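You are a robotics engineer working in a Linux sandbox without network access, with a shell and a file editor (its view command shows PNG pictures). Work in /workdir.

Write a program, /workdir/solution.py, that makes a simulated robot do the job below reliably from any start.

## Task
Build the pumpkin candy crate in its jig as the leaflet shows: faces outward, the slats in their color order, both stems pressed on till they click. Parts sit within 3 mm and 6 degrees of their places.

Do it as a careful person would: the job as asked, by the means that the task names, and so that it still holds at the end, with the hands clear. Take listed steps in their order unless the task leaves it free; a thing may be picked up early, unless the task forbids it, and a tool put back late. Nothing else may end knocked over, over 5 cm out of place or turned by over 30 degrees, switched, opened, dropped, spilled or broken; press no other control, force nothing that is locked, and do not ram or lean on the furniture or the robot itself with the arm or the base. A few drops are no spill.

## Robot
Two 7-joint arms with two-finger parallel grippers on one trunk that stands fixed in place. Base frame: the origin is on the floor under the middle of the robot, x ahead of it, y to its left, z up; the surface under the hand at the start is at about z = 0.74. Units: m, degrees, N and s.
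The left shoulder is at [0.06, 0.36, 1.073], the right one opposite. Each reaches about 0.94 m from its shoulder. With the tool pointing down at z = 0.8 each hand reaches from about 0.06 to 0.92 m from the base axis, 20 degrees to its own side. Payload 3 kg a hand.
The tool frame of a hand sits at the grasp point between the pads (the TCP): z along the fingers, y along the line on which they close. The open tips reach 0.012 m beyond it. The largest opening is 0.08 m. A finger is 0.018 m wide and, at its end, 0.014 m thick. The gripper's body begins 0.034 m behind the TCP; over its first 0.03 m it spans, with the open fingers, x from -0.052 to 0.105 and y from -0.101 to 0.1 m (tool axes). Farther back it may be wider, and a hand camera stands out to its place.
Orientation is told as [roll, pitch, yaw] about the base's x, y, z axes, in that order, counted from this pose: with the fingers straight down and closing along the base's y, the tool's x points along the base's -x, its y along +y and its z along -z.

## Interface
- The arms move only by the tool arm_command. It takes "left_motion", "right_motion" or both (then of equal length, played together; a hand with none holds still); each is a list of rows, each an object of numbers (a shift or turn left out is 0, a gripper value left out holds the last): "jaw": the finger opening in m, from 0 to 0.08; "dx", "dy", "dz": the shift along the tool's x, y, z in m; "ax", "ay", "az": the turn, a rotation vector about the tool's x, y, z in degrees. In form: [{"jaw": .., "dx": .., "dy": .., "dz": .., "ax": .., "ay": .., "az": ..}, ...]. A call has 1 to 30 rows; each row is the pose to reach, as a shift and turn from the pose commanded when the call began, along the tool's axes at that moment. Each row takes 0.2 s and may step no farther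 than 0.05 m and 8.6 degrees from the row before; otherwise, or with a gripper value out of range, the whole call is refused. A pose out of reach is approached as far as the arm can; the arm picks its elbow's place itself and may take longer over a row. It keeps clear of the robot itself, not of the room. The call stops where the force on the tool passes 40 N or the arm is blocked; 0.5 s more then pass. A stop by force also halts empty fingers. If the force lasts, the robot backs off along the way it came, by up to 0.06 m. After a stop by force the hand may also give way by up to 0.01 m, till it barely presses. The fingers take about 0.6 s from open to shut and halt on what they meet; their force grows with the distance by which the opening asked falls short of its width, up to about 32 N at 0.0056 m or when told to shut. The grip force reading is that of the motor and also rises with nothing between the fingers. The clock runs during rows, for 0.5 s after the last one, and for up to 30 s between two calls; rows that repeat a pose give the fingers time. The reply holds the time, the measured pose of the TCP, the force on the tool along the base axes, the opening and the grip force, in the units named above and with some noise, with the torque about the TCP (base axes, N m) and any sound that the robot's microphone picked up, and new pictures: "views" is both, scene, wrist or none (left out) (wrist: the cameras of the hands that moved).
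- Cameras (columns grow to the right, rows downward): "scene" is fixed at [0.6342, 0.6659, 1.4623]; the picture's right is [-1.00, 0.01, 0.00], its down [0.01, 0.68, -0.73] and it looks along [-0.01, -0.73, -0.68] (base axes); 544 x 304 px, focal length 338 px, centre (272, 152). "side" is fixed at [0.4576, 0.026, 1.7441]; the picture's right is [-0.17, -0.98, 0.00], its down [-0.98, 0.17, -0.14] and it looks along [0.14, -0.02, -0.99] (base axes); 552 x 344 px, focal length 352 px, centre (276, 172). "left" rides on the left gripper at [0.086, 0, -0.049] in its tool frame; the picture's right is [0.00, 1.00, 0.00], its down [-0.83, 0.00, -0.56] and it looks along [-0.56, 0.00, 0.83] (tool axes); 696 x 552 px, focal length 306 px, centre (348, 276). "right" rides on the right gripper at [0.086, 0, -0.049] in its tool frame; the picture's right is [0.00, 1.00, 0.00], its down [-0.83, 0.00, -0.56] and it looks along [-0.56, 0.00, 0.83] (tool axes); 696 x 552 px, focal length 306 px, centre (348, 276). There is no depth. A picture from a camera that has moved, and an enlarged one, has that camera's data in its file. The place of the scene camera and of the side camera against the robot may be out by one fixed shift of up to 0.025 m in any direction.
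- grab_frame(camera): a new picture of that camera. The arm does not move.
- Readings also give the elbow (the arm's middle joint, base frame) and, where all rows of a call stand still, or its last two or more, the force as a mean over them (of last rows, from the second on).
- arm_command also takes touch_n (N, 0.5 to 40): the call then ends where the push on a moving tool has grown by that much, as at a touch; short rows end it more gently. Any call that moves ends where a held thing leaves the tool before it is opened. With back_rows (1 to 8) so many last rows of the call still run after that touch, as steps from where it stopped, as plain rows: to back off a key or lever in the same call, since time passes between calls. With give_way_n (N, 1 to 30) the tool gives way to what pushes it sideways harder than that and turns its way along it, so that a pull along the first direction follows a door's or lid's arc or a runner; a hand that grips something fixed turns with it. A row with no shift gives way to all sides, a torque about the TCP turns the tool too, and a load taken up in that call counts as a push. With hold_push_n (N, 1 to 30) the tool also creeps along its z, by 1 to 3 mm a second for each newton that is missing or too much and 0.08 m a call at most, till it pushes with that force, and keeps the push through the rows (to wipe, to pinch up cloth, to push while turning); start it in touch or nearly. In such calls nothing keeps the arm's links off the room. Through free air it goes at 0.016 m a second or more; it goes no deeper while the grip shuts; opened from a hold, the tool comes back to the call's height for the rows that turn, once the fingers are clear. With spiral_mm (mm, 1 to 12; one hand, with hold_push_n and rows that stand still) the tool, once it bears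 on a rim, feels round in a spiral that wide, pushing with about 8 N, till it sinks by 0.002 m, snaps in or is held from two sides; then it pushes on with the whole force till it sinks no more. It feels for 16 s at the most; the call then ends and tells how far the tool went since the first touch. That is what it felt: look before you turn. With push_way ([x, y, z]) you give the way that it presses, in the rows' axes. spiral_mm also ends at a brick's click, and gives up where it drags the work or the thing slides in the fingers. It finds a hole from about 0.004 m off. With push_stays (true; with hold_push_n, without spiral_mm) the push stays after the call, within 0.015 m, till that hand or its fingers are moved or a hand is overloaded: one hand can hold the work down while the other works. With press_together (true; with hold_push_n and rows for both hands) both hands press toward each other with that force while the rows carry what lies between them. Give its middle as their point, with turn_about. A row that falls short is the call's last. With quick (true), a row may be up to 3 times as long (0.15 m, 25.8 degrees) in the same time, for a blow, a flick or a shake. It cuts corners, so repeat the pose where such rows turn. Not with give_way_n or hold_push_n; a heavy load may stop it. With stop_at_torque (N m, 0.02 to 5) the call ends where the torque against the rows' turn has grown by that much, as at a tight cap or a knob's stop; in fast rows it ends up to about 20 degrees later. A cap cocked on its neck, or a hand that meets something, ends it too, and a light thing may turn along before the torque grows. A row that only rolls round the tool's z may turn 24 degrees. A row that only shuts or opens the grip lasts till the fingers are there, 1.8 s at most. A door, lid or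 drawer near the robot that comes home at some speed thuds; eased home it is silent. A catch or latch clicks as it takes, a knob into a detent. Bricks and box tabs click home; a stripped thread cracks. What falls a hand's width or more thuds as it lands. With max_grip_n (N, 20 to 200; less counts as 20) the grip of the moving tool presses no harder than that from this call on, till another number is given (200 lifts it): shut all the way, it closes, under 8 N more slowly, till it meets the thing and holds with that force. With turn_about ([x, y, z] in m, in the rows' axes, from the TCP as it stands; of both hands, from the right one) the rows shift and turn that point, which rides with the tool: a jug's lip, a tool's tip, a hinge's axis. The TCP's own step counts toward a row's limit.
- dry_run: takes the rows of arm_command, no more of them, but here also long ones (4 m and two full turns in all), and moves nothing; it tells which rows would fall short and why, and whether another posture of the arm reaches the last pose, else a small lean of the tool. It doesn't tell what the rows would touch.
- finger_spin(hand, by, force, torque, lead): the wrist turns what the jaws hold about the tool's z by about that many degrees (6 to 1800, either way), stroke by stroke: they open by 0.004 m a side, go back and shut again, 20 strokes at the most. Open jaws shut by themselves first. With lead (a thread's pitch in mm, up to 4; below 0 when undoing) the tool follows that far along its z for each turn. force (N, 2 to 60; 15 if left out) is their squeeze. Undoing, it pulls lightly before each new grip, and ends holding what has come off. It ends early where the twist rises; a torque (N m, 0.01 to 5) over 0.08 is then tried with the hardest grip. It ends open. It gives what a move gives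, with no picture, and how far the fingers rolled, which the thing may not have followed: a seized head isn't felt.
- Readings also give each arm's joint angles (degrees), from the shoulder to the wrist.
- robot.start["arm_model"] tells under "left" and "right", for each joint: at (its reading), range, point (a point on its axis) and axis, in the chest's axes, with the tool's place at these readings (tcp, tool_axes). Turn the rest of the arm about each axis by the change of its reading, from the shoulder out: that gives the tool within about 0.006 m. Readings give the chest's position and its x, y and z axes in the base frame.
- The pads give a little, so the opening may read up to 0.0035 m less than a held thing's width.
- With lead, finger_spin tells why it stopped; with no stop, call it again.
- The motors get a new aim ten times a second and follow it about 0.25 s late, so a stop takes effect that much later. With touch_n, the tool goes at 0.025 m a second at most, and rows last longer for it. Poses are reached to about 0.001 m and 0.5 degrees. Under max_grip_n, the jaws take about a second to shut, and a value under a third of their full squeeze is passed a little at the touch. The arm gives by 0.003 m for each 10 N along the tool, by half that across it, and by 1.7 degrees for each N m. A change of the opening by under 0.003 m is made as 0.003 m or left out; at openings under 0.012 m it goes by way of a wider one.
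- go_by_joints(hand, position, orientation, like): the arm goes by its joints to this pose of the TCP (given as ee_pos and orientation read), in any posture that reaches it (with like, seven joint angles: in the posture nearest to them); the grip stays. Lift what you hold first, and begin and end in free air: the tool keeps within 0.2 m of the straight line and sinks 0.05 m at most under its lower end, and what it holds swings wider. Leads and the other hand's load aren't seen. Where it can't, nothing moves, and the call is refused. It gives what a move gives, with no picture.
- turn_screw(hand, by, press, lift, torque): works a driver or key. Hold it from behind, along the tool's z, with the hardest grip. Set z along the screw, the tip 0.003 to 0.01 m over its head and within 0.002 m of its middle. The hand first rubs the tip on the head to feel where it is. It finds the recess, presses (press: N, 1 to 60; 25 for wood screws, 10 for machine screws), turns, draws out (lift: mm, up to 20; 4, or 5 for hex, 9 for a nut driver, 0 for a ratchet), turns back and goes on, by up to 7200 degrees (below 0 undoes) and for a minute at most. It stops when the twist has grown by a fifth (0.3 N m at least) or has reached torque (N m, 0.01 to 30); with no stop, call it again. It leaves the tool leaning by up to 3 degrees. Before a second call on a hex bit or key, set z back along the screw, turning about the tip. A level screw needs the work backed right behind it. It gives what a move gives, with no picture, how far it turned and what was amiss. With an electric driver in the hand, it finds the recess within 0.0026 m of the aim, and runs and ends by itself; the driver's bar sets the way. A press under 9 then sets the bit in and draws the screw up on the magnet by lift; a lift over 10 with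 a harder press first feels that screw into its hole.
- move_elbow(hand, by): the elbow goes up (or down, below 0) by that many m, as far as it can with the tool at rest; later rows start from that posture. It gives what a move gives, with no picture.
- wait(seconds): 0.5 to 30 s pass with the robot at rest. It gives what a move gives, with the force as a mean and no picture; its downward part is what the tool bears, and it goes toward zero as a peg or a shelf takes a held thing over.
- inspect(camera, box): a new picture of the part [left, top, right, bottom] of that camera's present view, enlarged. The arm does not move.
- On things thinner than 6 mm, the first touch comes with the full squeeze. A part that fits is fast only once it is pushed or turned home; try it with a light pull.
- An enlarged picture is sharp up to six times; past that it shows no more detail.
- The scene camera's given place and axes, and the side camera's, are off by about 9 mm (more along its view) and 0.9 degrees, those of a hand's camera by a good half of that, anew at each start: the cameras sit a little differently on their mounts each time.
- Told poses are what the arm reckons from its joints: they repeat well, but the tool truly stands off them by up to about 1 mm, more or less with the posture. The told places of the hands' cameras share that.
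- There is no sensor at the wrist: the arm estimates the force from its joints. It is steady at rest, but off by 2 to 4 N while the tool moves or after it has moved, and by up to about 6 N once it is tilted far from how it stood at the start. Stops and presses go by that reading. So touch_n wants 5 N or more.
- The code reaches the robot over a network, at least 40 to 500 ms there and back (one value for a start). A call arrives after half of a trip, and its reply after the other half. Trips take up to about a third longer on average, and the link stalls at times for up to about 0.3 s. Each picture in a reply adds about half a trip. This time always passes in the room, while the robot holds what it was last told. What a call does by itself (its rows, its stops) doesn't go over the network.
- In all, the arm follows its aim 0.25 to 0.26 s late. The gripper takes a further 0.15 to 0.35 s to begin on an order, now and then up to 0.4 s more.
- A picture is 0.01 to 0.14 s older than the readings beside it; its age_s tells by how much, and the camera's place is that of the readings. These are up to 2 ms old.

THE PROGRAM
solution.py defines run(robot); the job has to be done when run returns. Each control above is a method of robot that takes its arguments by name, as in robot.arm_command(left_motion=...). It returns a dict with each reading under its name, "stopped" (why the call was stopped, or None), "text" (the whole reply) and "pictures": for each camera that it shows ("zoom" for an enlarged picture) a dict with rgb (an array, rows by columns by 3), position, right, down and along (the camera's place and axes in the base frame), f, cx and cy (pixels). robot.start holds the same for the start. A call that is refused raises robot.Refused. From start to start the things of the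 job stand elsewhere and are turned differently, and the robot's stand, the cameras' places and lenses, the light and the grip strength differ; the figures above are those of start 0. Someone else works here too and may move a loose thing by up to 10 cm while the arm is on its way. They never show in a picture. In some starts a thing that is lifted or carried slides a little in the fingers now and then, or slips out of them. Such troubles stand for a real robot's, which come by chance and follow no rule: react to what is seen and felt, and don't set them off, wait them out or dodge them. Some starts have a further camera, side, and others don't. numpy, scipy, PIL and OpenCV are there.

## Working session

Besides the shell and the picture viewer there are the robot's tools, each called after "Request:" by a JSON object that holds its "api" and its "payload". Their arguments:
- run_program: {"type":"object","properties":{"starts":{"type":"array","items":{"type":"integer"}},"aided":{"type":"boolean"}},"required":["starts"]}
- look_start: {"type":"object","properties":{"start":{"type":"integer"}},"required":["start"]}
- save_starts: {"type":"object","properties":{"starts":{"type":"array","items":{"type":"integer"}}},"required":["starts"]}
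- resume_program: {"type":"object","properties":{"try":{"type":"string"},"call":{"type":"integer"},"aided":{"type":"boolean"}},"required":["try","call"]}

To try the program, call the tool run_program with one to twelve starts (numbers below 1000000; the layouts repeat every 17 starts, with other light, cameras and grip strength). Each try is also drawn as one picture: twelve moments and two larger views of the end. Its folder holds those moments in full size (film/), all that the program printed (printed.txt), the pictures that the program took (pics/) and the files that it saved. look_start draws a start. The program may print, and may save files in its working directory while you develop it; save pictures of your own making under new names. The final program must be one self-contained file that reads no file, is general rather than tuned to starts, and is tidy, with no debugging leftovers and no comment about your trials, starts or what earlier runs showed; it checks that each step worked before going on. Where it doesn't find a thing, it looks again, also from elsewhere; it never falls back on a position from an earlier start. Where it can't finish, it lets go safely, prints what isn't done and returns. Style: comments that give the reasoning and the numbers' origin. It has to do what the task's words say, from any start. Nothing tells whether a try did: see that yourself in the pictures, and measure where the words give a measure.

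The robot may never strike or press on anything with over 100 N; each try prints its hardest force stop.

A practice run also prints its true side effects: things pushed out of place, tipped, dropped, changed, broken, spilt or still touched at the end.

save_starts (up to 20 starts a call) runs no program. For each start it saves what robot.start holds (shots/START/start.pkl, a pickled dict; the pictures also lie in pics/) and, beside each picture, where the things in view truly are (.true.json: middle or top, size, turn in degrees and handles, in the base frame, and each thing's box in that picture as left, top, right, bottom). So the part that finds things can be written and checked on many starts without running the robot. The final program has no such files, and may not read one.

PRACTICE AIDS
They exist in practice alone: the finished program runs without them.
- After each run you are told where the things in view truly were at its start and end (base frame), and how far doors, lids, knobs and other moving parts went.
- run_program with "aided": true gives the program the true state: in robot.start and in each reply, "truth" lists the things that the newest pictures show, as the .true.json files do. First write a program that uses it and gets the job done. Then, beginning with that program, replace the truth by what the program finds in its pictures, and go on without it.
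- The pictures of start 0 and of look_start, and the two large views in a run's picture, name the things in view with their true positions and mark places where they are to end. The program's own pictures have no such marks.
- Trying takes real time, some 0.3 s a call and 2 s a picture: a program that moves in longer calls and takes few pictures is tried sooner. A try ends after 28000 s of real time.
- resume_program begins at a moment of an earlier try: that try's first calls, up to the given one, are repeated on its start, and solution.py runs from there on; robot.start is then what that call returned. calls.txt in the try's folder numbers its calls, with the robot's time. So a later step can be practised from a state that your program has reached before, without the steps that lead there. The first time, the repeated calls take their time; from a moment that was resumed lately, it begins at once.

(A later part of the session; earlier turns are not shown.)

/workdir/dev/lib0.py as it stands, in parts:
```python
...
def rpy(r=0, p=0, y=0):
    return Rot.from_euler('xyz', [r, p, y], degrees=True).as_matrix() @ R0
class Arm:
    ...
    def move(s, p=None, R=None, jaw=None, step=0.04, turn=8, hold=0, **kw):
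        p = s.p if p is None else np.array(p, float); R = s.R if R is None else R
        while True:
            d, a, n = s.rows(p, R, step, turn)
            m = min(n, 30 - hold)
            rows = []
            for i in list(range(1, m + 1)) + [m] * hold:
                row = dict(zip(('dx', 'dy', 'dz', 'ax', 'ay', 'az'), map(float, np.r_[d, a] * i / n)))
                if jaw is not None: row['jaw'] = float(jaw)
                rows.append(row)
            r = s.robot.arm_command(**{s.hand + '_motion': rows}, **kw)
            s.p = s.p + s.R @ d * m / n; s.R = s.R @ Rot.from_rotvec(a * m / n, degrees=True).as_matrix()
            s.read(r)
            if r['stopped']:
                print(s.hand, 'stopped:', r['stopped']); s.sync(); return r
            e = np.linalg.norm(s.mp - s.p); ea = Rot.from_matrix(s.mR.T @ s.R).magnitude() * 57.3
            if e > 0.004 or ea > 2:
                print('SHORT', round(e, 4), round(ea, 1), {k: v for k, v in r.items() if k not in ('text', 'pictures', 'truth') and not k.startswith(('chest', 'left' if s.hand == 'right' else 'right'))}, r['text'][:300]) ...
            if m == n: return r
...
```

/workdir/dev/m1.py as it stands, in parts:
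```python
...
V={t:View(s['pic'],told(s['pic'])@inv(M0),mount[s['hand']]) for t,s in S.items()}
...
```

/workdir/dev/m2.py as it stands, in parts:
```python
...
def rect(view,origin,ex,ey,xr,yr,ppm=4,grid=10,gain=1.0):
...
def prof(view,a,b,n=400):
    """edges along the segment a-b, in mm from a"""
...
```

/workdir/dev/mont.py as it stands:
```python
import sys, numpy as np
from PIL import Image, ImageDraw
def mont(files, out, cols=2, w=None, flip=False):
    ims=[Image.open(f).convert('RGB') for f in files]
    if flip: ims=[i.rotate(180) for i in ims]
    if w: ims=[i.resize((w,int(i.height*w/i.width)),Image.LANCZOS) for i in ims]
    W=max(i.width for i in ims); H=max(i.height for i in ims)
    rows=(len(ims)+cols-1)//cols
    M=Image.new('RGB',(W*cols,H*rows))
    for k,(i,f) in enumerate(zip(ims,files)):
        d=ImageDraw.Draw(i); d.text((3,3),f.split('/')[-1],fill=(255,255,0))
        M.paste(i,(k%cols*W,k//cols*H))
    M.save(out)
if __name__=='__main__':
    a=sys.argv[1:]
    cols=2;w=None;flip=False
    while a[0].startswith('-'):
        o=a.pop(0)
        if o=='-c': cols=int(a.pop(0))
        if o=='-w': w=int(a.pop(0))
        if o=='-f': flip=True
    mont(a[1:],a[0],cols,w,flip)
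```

View /tmp/a.png

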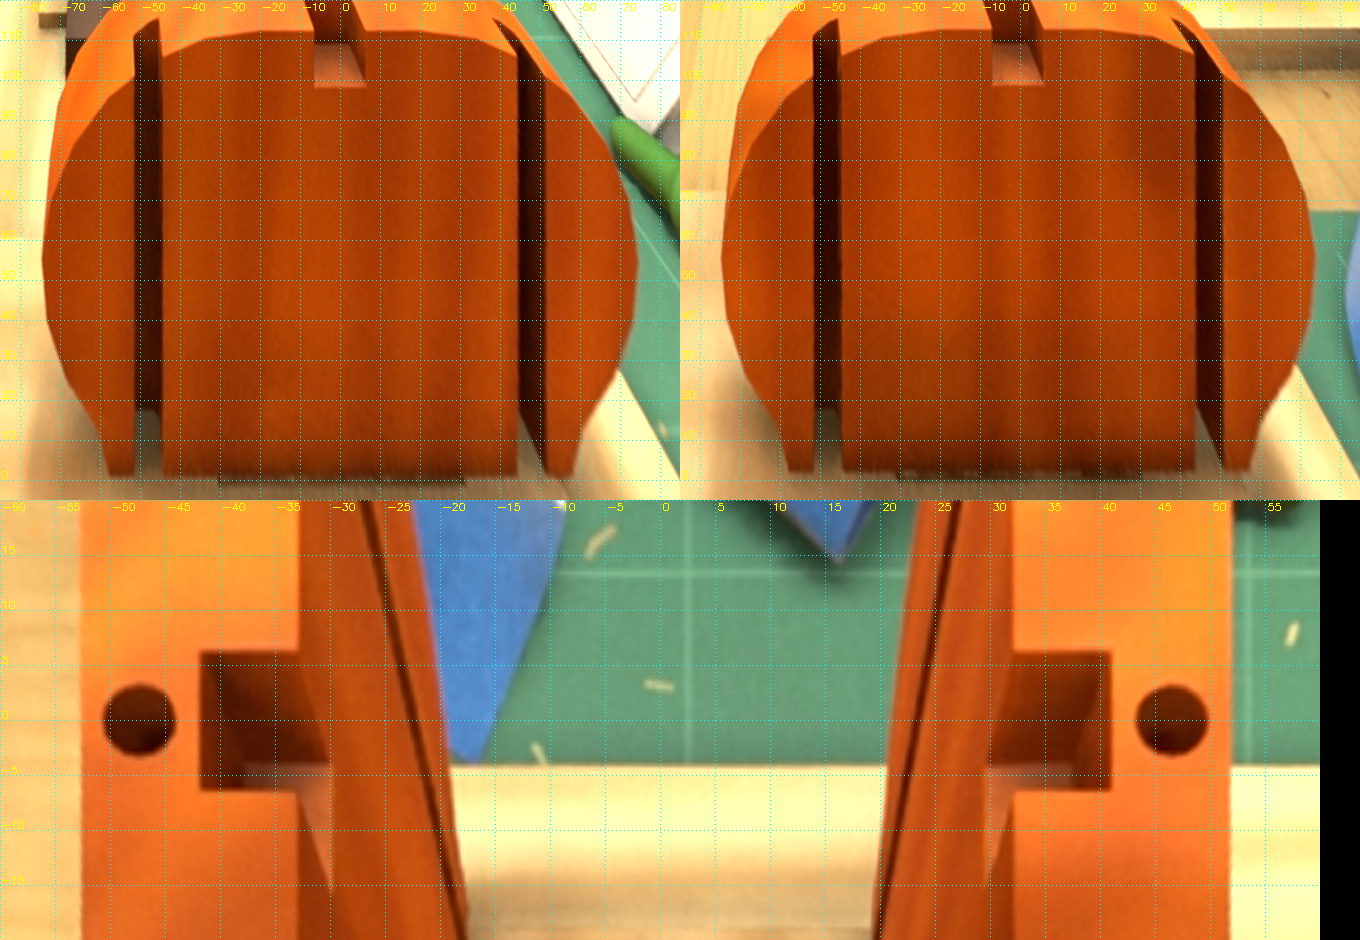

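```bash
cd /workdir
cat > dev/m3.py <<'E'
import sys; sys.path.insert(0,'dev')
from m2 import *
a=rect(V['stem0_z'],[.596,.132,.753],[0,1,0],[0,0,1],(-25,25),(-10,45),ppm=9,grid=5)
b=rect(V['slats0_z'],[.68,.245,.762],[0,1,0],[1,0,0],(-90,90),(-135,135),ppm=2.5,grid=20)[:495]
c=rect(V['div_face_z'],[.6,-.097,.964],[1,0,0],[0,0,1],(-50,50),(-55,55),ppm=4.5,grid=10)
d=rect(V['dowel0_z'],[.595,.01,.765],[0,1,0],[1,0,0],(-140,130),(-35,35),ppm=5,grid=10)
print(a.shape,b.shape,c.shape,d.shape)
Image.fromarray(np.vstack([np.hstack([a,b,c]),d])).save('/tmp/a.png')
E
python3 dev/m3.py; P=runs/004_start1/pics; python3 dev/mont.py -f /tmp/b.png $P/029_zoom.png $P/093_zoom.png
```

```text
(495, 450, 3) (495, 450, 3) (495, 450, 3) (350, 1350, 3)
```

View /tmp/a.png

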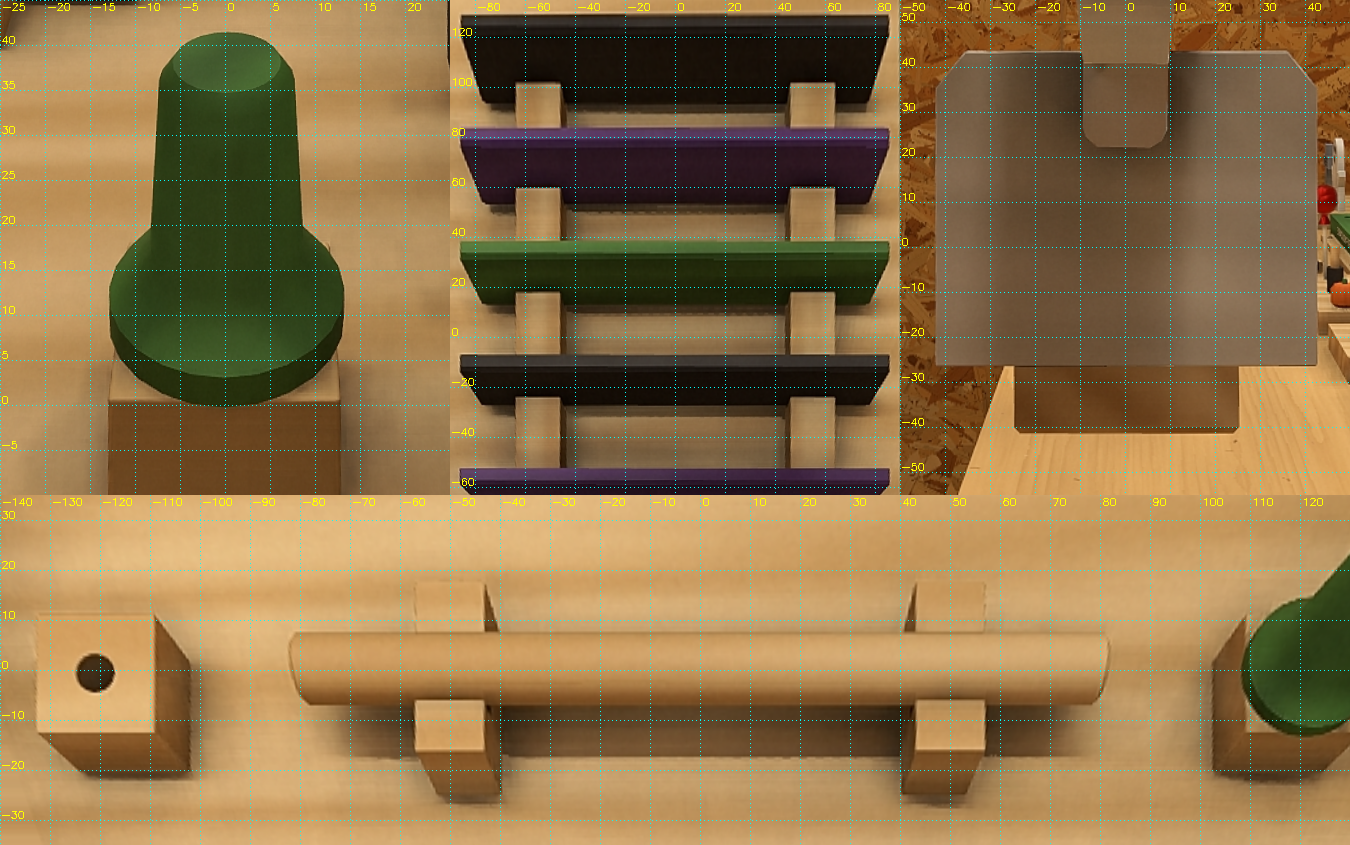

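View /tmp/b.png

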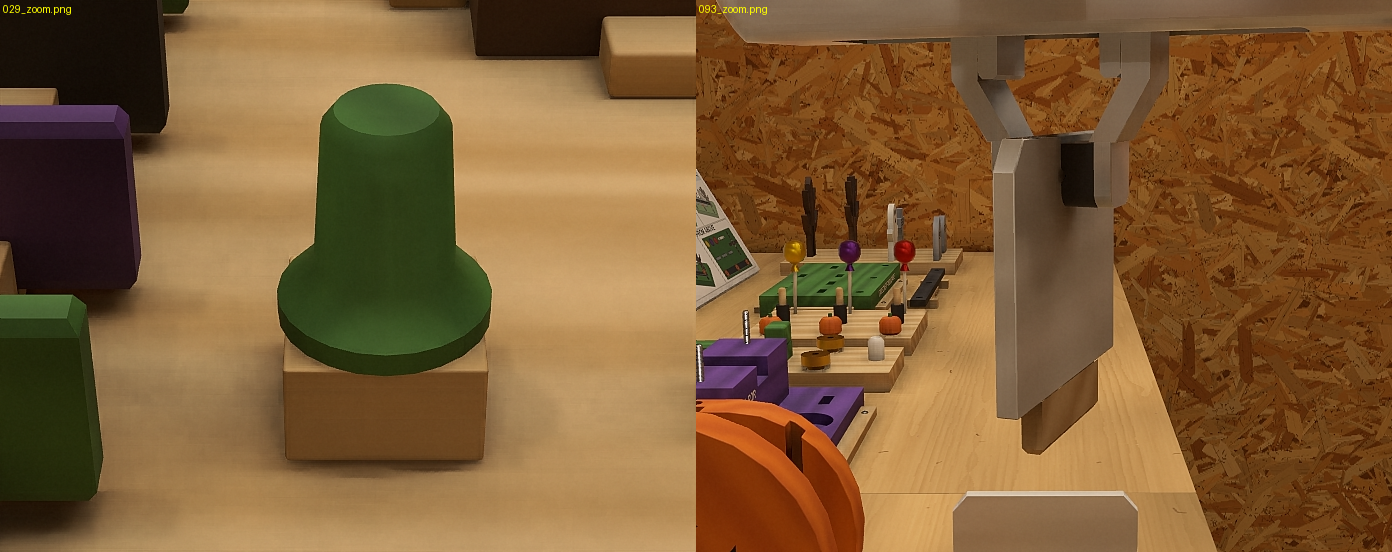

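```bash
cd /workdir
cat dev/lib0.py > solution.py; cat >> solution.py <<'E'
def things(robot, name, r=None):
    r = r or robot.grab_frame(camera='side')
    return [(t['centre'], t['yaw'], t['tilt']) for t in r['truth'] if name in t['name']]
def fine(a, p, R=None, n=3):
    p=np.array(p,float); R=a.R if R is None else R
    a.move(p,R,hold=1)
    for i in range(n):
        e=p-a.mp; er=Rot.from_matrix(R@a.mR.T).as_rotvec(degrees=True)
        print('   fine',(e*1e3).round(1),er.round(2))
        if np.linalg.norm(e)<0.0003 and np.linalg.norm(er)<0.12: break
        a.move(a.p+e,Rot.from_rotvec(er,degrees=True).as_matrix()@a.R,hold=1)
def down(a,z):
    r=a.move([a.p[0],a.p[1],z],step=0.005,touch_n=8)
    print('  down',a.mp,a.force,a.width,a.last[a.hand+'_orientation'])
def run(robot):
    L, Rr = Arm(robot, 'left'), Arm(robot, 'right')
    y0=[t['centre'][1] for t in robot.start['truth'] if 'dowel' in t['name']][0]
    L.move([0.5,0.45,1.05])
    for ys,yt in ((-.19,.082),(-.275,-.082)):
        a=Rr; R=rpy(0,-20,0)
        off=0
        a.move([0.766,y0+ys,0.93],R,jaw=0.045)
        fine(a,[0.766,y0+ys,0.856]); a.move(jaw=0,hold=2); g=a.mp.copy(); print('grip',a.mp,a.width,a.force,a.last['right_gripper_force'])
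        z=0.856+0.002
        for p in ([0.766,y0+ys,0.885],[0.66,y0+ys,1.0] if 0 else [0.766,y0+ys,1.0 if ys==-.19 and 0 else 0.885],[0.751,y0+yt,0.885]):
            r=a.move(p,step=0.02)
            if r['stopped']: print(r['clock'],a.mp,things(robot,'pumpkin end')); return
        print(things(robot,'pumpkin end',robot.grab_frame(camera='right')),a.mp)
        fine(a,[0.751,y0+yt,z+0.018])
        down(a,z-0.004)
        a.move(jaw=0.045,hold=2); a.move(a.p+[0,0,0.07])
        print(things(robot,'pumpkin end',robot.grab_frame(camera='right')))
    Rr.move([0.5,-0.45,1.05],rpy())
    for xs,xt,zt in ((.66,.703,.769),(.786,.799,.769),(.576,.703,.795),(.702,.799,.795),(.618,.703,.821),(.744,.799,.821)):
        a=L; R=rpy(0,0,-90)
        oy=0.0 if xt<.75 else 0.03
        a.move([xs,y0+.235+oy,0.93],R,jaw=0.025)
        fine(a,[xs,y0+.235+oy,0.774]); a.move(jaw=0,hold=2); print('grip',a.mp,a.width,a.force)
        for p in ([xs,y0+.235+oy,0.915],[xt,y0+oy,0.915]):
            r=a.move(p,step=0.02)
            if r['stopped']: print(r['clock'],a.mp,things(robot,'slat')); return
        print([t for t in things(robot,'slat',robot.grab_frame(camera='left')) if t[0][2]>.86],a.mp)
        fine(a,[xt,y0+oy,0.902])
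        down(a,zt+0.02)
        if a.mp[2]>0.88: print('stuck'); return
        a.move(a.p+[0,0,0.002]); a.move(jaw=0.02,hold=2); a.move([a.p[0],a.p[1],0.93])
        print([t for t in things(robot,'slat',robot.grab_frame(camera='left')) if t[0][1]<y0+.1])
E
```

```text
(no output)
```

Request:
{"api": "run_program", "payload": {"starts": [1,2], "aided": true}}

```text
start 1: the program ran to its end; ended at 125 s after 83 calls; force stops 0; side effects: none; picture: runs/005_start1/film.png
truly, at the start (base frame, m): pumpkin end middle [0.766, -0.18, 0.815], turned 90.0 degrees; crate divider middle [0.606, -0.18, 0.794], turned -90.0 degrees; pumpkin end middle [0.766, -0.265, 0.815], turned -90.0 degrees; crate divider middle [0.606, -0.265, 0.794], turned -90.0 degrees; black crate slat middle [0.66, 0.245, 0.765], turned -90.0 degrees; black crate slat middle [0.786, 0.245, 0.765], turned -90.0 degrees; green crate slat middle [0.576, 0.245, 0.765], turned -90.0 degrees; green crate slat middle [0.702, 0.245, 0.765], turned -90.0 degrees; purple crate slat middle [0.618, 0.245, 0.765], turned -90.0 degrees; purple crate slat middle [0.744, 0.245, 0.765], turned -90.0 degrees; dowel handle middle [0.595, 0.01, 0.765], turned -90.0 degrees; pumpkin stem middle [0.596, 0.132, 0.772], turned -90.0 degrees; pumpkin stem middle [0.919, -0.128, 0.751], turned -172.0 degrees; crate assembly board middle [0.701, 0.01, 0.753], turned -90.0 degrees; crate floor middle [0.751, 0.01, 0.759], turned -90.0 degrees; pumpkin lid middle [0.786, -0.415, 0.777], turned -90.0 degrees
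truly, at the end (base frame, m): pumpkin end middle [0.75, 0.092, 0.817], turned 90.0 degrees; crate divider middle [0.606, -0.18, 0.794], turned -90.0 degrees; pumpkin end middle [0.75, -0.072, 0.817], turned -90.0 degrees; crate divider middle [0.606, -0.265, 0.794], turned -90.0 degrees; black crate slat middle [0.703, 0.011, 0.782], turned -90.0 degrees; black crate slat middle [0.798, 0.011, 0.782], turned -90.0 degrees; green crate slat middle [0.656, 0.095, 0.762], turned -90.0 degrees; green crate slat middle [0.702, 0.245, 0.765], turned -90.0 degrees; purple crate slat middle [0.618, 0.245, 0.765], turned -90.0 degrees; purple crate slat middle [0.744, 0.245, 0.765], turned -90.0 degrees; dowel handle middle [0.595, 0.01, 0.765], turned -90.0 degrees; pumpkin stem middle [0.596, 0.132, 0.772], turned -90.0 degrees; pumpkin stem middle [0.919, -0.128, 0.751], turned -172.0 degrees; crate floor middle [0.751, 0.01, 0.759], turned -90.0 degrees; crate assembly board middle [0.701, 0.01, 0.753], turned -90.0 degrees; crate leaflet middle [1.045, 0.086, 0.873], turned -97.0 degrees
8 -0.1   0.1 ]
   fine [ 0.  -0.2  0.2] [ 0.19 -0.1  -0.23]
grip [ 0.7659 -0.2645  0.856 ] 0.02 [ 0.5 -0.4 -0.4] 44.9
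[([0.751, 0.092, 0.817], 90.0, 0), ([0.752, -0.072, 0.845], -90.0, 0)] [ 0.7521 -0.0717  0.8851]
   fine [-1.4 -0.2 -0.6] [ 0.   0.  -0.4]
   fine [-0.3  0.1  0.2] [0.  0.  0.1]
   fine [-0.3  0.2  0.3] [0.  0.  0.1]
right stopped: stopped in row 5 (right hand): the force on the tool changed by as much as was asked; the commanded pose now lies on the row's line, as far along as the tool got
  down [ 0.7505 -0.0711  0.8581] [-0.1 -1.8  0.4] 0.02 [0.0, -20.0, -0.2]
[([0.751, 0.092, 0.817], 90.0, 0), ([0.751, -0.072, 0.817], -90.0, 0)]
   fine [ 0.2 -0.5 -1. ] [ 0.1  0.1 -0. ]
   fine [-0.5  0.1  0.2] [ 0.1  0.1 -0. ]
   fine [ 0.1 -0.6  0.3] [-0.2 -0.3 -0. ]
grip [0.6599 0.2448 0.774 ] 0.0052 [ 1.5 -1.4 -0.9]
[([0.703, 0.011, 0.907], -90.0, 0)] [0.7033 0.0104 0.9155]
   fine [-0.2 -0.5 -0.3] [ 0.1 -0.  -0. ]
   fine [-0.3 -0.5 -0.5] [ 0.1 -0.  -0. ]
   fine [ 0.3  0.5 -0.1] [ 0.1 -0.  -0. ]
left stopped: stopped in row 18 (left hand): the force on the tool changed by as much as was asked; the commanded pose now lies on the row's line, as far along as the tool got
  down [0.7035 0.0101 0.8261] [0.  0.4 0.8] 0.0052 [0.4, 0.3, -90.0]
[([0.704, 0.011, 0.782], -90.0, 0)]
   fine [0.  0.5 1.5] [-0.2 -0.4 -0. ]
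   fine [ 0.8  0.  -0.5] [ 0.1  0.1 -0. ]
   fine [-0.8 -0.1 -0.2] [ 0.1  0.1 -0. ]
grip [0.7854 0.2749 0.7733] 0.0052 [ 1.6 -1.5  0.2]
[([0.799, 0.01, 0.906], -90.0, 0)] [0.7995 0.0391 0.9139]
   fine [-0.1  0.7  0.6] [ 0.1 -0.1 -0. ]
   fine [-0.6 -0.3  0.7] [ 0.1 -0.1 -0. ]
   fine [ 0.1  0.7 -0.1] [ 0.1 -0.1 -0. ]
left stopped: stopped in row 23 (left hand): the force on the tool changed by as much as was asked; the commanded pose now lies on the row's line, as far along as the tool got
  down [0.7983 0.0413 0.7975] [1.4 0.6 2.3] 0.0052 [0.3, 0.4, -90.0]
[([0.703, 0.011, 0.782], -90.0, 0), ([0.798, 0.011, 0.782], -90.0, 0)]
   fine [0.2 1.  0.7] [ 0.1 -0.   0.1]
   fine [ 0.2 -0.7 -0.7] [0.1 0.  0. ]
   fine [0.  1.1 0.4] [0.1 0.  0. ]
grip [0.5759 0.2456 0.7735] 0.0052 [ 1.   0.4 -1. ]
left stopped: stopped in row 11 (left hand): the held thing left the tool; the commanded pose is now the measured one
124.8 [0.6697 0.0703 0.9149] [([0.703, 0.011, 0.782], -90.0, 0), ([0.798, 0.011, 0.782], -90.0, 0), ([0.656, 0.095, 0.762], -90.0, 0), ([0.702, 0.245, 0.765], -90.0, 0), ([0.618, 0.245, 0.765], -90.0, 0), ([0.744, 0.245, 0.765], -90.0, 0)]

start 2: the program ran to its end; ended at 233 s after 146 calls; force stops 0; side effects: none; picture: runs/005_start2/film.png
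truly, at the start (base frame, m): pumpkin end middle [0.766, -0.13, 0.815], turned 90.0 degrees; crate divider middle [0.606, -0.13, 0.794], turned -90.0 degrees; pumpkin end middle [0.766, -0.215, 0.815], turned -90.0 degrees; crate divider middle [0.606, -0.215, 0.794], turned -90.0 degrees; black crate slat middle [0.66, 0.295, 0.765], turned -90.0 degrees; black crate slat middle [0.786, 0.295, 0.765], turned -90.0 degrees; green crate slat middle [0.576, 0.295, 0.765], turned -90.0 degrees; green crate slat middle [0.702, 0.295, 0.765], turned -90.0 degrees; purple crate slat middle [0.618, 0.295, 0.765], turned -90.0 degrees; purple crate slat middle [0.744, 0.295, 0.765], turned -90.0 degrees; dowel handle middle [0.595, 0.06, 0.765], turned -90.0 degrees; pumpkin stem middle [0.596, 0.182, 0.772], turned -90.0 degrees; pumpkin stem middle [0.643, -0.074, 0.76], turned 159.0 degrees; pumpkin lid middle [0.786, -0.365, 0.777], turned -90.0 degrees; plywood bat middle [0.858, -0.365, 0.776], turned -90.0 degrees; hopper tube middle [0.928, -0.365, 0.81], turned -90.0 degrees
truly, at the end (base frame, m): pumpkin end middle [0.751, 0.145, 0.818], turned 90.0 degrees; crate divider middle [0.606, -0.13, 0.794], turned -90.0 degrees; pumpkin end middle [0.751, -0.023, 0.818], turned -90.0 degrees; crate divider middle [0.606, -0.215, 0.794], turned -90.0 degrees; black crate slat middle [0.704, 0.062, 0.805], turned -96.0 degrees; black crate slat middle [0.799, 0.06, 0.782], turned -90.0 degrees; green crate slat middle [0.702, 0.055, 0.819], turned -89.0 degrees; green crate slat middle [0.799, 0.061, 0.808], turned -90.0 degrees; purple crate slat middle [0.701, 0.055, 0.847], turned -89.0 degrees; purple crate slat middle [0.799, 0.06, 0.834], turned -90.0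 degrees; dowel handle middle [0.595, 0.06, 0.765], turned -90.0 degrees; pumpkin stem middle [0.596, 0.182, 0.772], turned -90.0 degrees; pumpkin stem middle [0.643, -0.074, 0.76], turned 157.0 degrees; crate floor middle [0.751, 0.06, 0.759], turned -90.0 degrees; crate assembly board middle [0.701, 0.06, 0.753], turned -90.0 degrees; crate leaflet middle [1.015, 0.143, 0.873], turned -90.0 degrees
55 [0.0, 0.0, -90.7]
[([0.704, 0.062, 0.806], -96.0, 90), ([0.799, 0.06, 0.782], -90.0, 0), ([0.702, 0.056, 0.82], -90.0, 25), ([0.799, 0.06, 0.808], -90.0, 0)]
   fine [ 0.6 -0.5  0.3] [ 0.3 -0.2  0.3]
   fine [0.  0.2 0.3] [-0.1 -0.  -0.2]
   fine [0.  0.2 0.3] [-0.1 -0.  -0.2]
grip [0.6178 0.2951 0.774 ] 0.0053 [ 0.2  0.9 -0.7]
[([0.702, 0.061, 0.906], -90.0, 0)] [0.7024 0.0609 0.9154]
   fine [ 1.  -1.3 -0.7] [0.2 0.3 0.2]
   fine [-0.2  0.7  0. ] [-0.  -0.2 -0.3]
   fine [-0.4 -0.2  0.1] [-0.  -0.2  0.2]
left stopped: stopped in row 13 (left hand): the force on the tool changed by as much as was asked; the commanded pose now lies on the row's line, as far along as the tool got
  down [0.7032 0.0591 0.8561] [1.  0.5 2.5] 0.0057 [0.6, 0.6, -90.4]
[([0.704, 0.062, 0.803], -96.0, 90), ([0.799, 0.06, 0.782], -90.0, 0), ([0.702, 0.056, 0.818], -89.0, 23), ([0.799, 0.061, 0.808], -90.0, 0), ([0.702, 0.055, 0.846], -89.0, 23)]
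SHORT 0.004 0.8 {'stopped': None, 'clock': 205.6, 'left_ee_pos': [0.7423, 0.3267, 0.9268], 'left_orientation': [-0.3, -0.7, -89.9], 'left_contact_force': [-0.3, 0.8, 0.3], 'left_wrist_torque': [-0.11, -0.13, 0.11], 'left_gripper_width': 0.0246, 'left_gripper_force': 0.0, 'left_joint angles': [-3.9, 32.5, 7.7, 94.2, -4.2, 53.8, -84.7], 'left_elbow': [0.2991, 0.365, 1.296], "left joints allow a turn about the tool's z of": [150.0, -230.0]} clock: 205.6
left_ee_pos: [0.7423, 0.3267, 0.9268]
left_orientation: [-0.3, -0.7, -89.9]
left_contact_force: [-0.3, 0.8, 0.3]
left_wrist_torque: [-0.11, -0.13, 0.11]
left_gripper_width: 0.0246
left_gripper_force: 0.0
left_joint angles: [-3.9, 32.5, 7.7, 94.2, -4.2, 53.8, -84.7]
left_elbow: [0.2991, 
   fine [ 0.4 -0.1  0.2] [-0.2 -0.  -0.1]
   fine [-0.5  0.3  0.2] [-0.2 -0.  -0.1]
   fine [ 0.2 -0.3 -0.2] [ 0.3 -0.2 -0.1]
grip [0.744  0.325  0.7744] 0.0053 [1.2 0.9 2.1]
[([0.799, 0.061, 0.905], -90.0, 0)] [0.7998 0.091  0.9143]
   fine [-0.7 -0.4  0.9] [-0.1  0.1 -0.4]
   fine [-0.3  0.4 -0.2] [-0.1  0.1  0.1]
   fine [0.8 0.1 0. ] [-0.1  0.1  0.1]
left stopped: stopped in row 13 (left hand): the force on the tool changed by as much as was asked; the commanded pose now lies on the row's line, as far along as the tool got
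  down [0.7998 0.0904 0.8435] [-0.6  0.6  2.7] 0.0053 [-0.1, -0.8, -90.2]
[([0.704, 0.062, 0.805], -96.0, 90), ([0.799, 0.06, 0.782], -90.0, 0), ([0.702, 0.055, 0.819], -89.0, 24), ([0.799, 0.061, 0.808], -90.0, 0), ([0.701, 0.055, 0.847], -89.0, 24), ([0.799, 0.06, 0.834], -90.0, 0)]
```

```bash
cd /workdir; grep -v "fine\|^left_\|^right_" runs/005_start2/printed.txt | cut -c1-170 | sed 's/the force on the tool changed.*/touch/' | head -40; tail -4 runs/005_start1/calls.txt;  python3 dev/mont.py /tmp/a.png runs/005_start1/film/11*.png runs/005_start2/film/11*.png $(ls runs/005_start1/pics/*left.png | tail -1) $(ls runs/005_start2/pics/*left.png | sed -n 3p)
```

```text
grip [ 0.7657 -0.1302  0.8562] 0.02 [ 0.5 -0.1  0. ] 40.1
[([0.751, 0.142, 0.844], 90.0, 0), ([0.766, -0.215, 0.815], -90.0, 0)] [0.7509 0.1416 0.886 ]
SHORT 0.0044 0.1 {'stopped': None, 'clock': 25.7, 'right_ee_pos': [0.7511, 0.1423, 0.8584], 'right_orientation': [-0.4, -19.9, 0.1], 'right_contact_force': [-0.8, -0.1, 3
  down [0.7511 0.1423 0.8584] [-0.8 -0.1  3.5] 0.02 [-0.4, -19.9, 0.1]
SHORT 0.0049 0.1 {'stopped': None, 'clock': 29.1, 'right_ee_pos': [0.7511, 0.1419, 0.9235], 'right_orientation': [-0.4, -19.8, 0.1], 'right_contact_force': [0.8, 0.2, -0.
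[([0.751, 0.142, 0.817], 90.0, 0), ([0.766, -0.215, 0.815], -90.0, 0)]
grip [ 0.7658 -0.215   0.8563] 0.02 [1.5 1.2 0.2] 40.4
[([0.751, 0.142, 0.817], 90.0, 0), ([0.751, -0.021, 0.845], -90.0, 0)] [ 0.7516 -0.0216  0.8864]
SHORT 0.0044 0.5 {'stopped': None, 'clock': 51.9, 'right_ee_pos': [0.7513, -0.0221, 0.8583], 'right_orientation': [0.1, -20.2, -0.5], 'right_contact_force': [-0.6, 0.3, 3
  down [ 0.7513 -0.0221  0.8583] [-0.6  0.3  3.3] 0.02 [0.1, -20.2, -0.5]
[([0.751, 0.142, 0.817], 90.0, 0), ([0.751, -0.022, 0.817], -90.0, 0)]
grip [0.66   0.2945 0.7738] 0.0053 [1.1 0.3 0.6]
[([0.702, 0.06, 0.906], -90.0, 0)] [0.703  0.0597 0.9143]
left stopped: stopped in row 9 (left hand): touch
  down [0.7028 0.0598 0.8691] [-0.3  0.7  0.7] 0.0055 [0.1, 0.6, -89.6]
[([0.704, 0.061, 0.822], -92.0, 39)]
grip [0.7863 0.3247 0.774 ] 0.0053 [ 1.6  0.9 -0.7]
[([0.798, 0.06, 0.906], -90.0, 0)] [0.799  0.0901 0.9157]
left stopped: stopped in row 8 (left hand): touch
  down [0.7994 0.0901 0.872 ] [ 0.1 -0.3  0.7] 0.0055 [0.0, 0.1, -90.5]
[([0.704, 0.061, 0.822], -92.0, 39), ([0.799, 0.06, 0.782], -90.0, 0)]
grip [0.576  0.2953 0.7741] 0.0053 [0.2 0.4 0. ]
[([0.701, 0.06, 0.906], -90.0, 1)] [0.7018 0.0601 0.9148]
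left stopped: stopped in row 7 (left hand): touch
  down [0.7031 0.0596 0.8781] [-0.5  1.1  1.2] 0.0053 [0.1, -0.3, -90.2]
[([0.704, 0.062, 0.805], -96.0, 92), ([0.799, 0.06, 0.782], -90.0, 0), ([0.703, 0.056, 0.82], -90.0, 25)]
grip [0.7023 0.3256 0.7739] 0.0053 [0.1 0.3 0. ]
[([0.798, 0.061, 0.906], -90.0, 0)] [0.7987 0.0916 0.9154]
left stopped: stopped in row 17 (left hand): touch
  down [0.7994 0.0899 0.8321] [2.2 0.5 0.9] 0.0055 [0.0, 0.0, -90.7]
[([0.704, 0.062, 0.806], -96.0, 90), ([0.799, 0.06, 0.782], -90.0, 0), ([0.702, 0.056, 0.82], -90.0, 25), ([0.799, 0.06, 0.808], -90.0, 0)]
grip [0.6178 0.2951 0.774 ] 0.0053 [ 0.2  0.9 -0.7]
[([0.702, 0.061, 0.906], -90.0, 0)] [0.7024 0.0609 0.9154]
left stopped: stopped in row 13 (left hand): touch
  down [0.7032 0.0591 0.8561] [1.  0.5 2.5] 0.0057 [0.6, 0.6, -90.4]
[([0.704, 0.062, 0.803], -96.0, 90), ([0.799, 0.06, 0.782], -90.0, 0), ([0.702, 0.056, 0.818], -89.0, 23), ([0.799, 0.061, 0.808], -90.0, 0), ([0.702, 0.055, 0.846], -89.
SHORT 0.004 0.8 {'stopped': None, 'clock': 205.6, 'left_ee_pos': [0.7423, 0.3267, 0.9268], 'left_orientation': [-0.3, -0.7, -89.9], 'left_contact_force': [-0.3, 0.8, 0.3]
grip [0.744  0.325  0.7744] 0.0053 [1.2 0.9 2.1]
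[([0.799, 0.061, 0.905], -90.0, 0)] [0.7998 0.091  0.9143]
left stopped: stopped in row 13 (left hand): touch
80 120.0 s arm_command
81 122.2 s arm_command
82 124.8 s arm_command
83 125.0 s grab_frame
```

View /tmp/a.png

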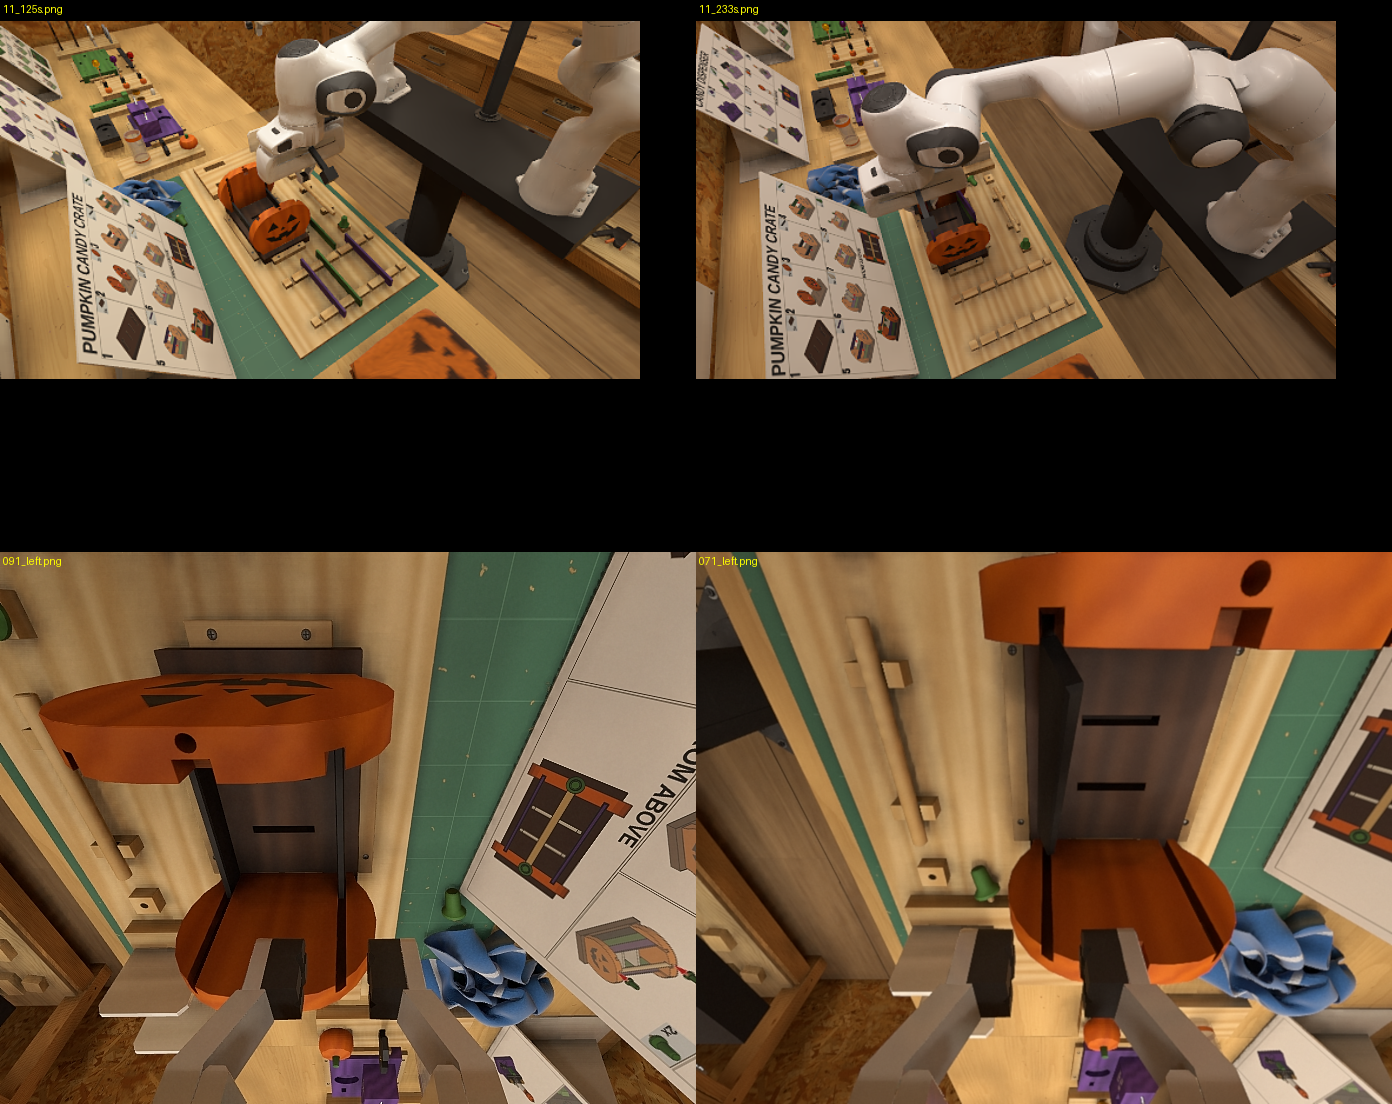

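```bash
cd /workdir
cat dev/lib0.py | sed 's/if e > 0.004 or ea > 2:/if e > 0.01 or ea > 3:/' > solution.py; cat >> solution.py <<'E'
def near(r,a):
    t=min((t for t in r['truth'] if 'slat' in t['name']),key=lambda t:np.linalg.norm(np.array(t['centre'])-a.mp))
    return ((np.array(t['centre'])-a.mp)*1e3).round(0).tolist(),t['yaw'],t['tilt']
def run(robot):
    L = Arm(robot, 'left')
    y0=[t['centre'][1] for t in robot.start['truth'] if 'dowel' in t['name']][0]
    a=L; R=rpy(0,0,-90); out=[]
    for xs in (.576,.618,.66,.702,.744):
        a.move([xs,y0+.235,0.93],R,jaw=0.025)
        a.move([xs,y0+.235,0.772],hold=1); a.move(jaw=0,hold=2); 
        log=[]
        for p in ([xs,y0+.235,0.915],[.7,y0,0.915],[.7,y0,.83],[.7,y0,.915],[xs,y0+.235,0.915],[xs,y0+.235,0.80]):
            r=a.move(p,step=0.03)
            if r['stopped']:
                r=robot.grab_frame(camera='left'); log.append(('OUT',a.last['clock'],a.mp.tolist(),near(r,a))); break
            log.append(near(r,a))
        else:
            a.move([xs,y0+.235,0.772],step=.01,touch_n=8)
        print(xs,[log[0]]+[(i,l) for i,(k,l) in enumerate(zip(log,log[1:]),1) if l[0]=='OUT' or np.abs(np.array(k[0])-l[0]).max()>1.5 or abs(k[2]-l[2])>1.5],a.width)
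        a.move(jaw=0.025,hold=2); a.move([a.p[0],a.p[1],0.93])
E
sed -i "s/print(s.hand, 'stopped:', r\['stopped'\]); //" solution.py
```

```text
(no output)
```

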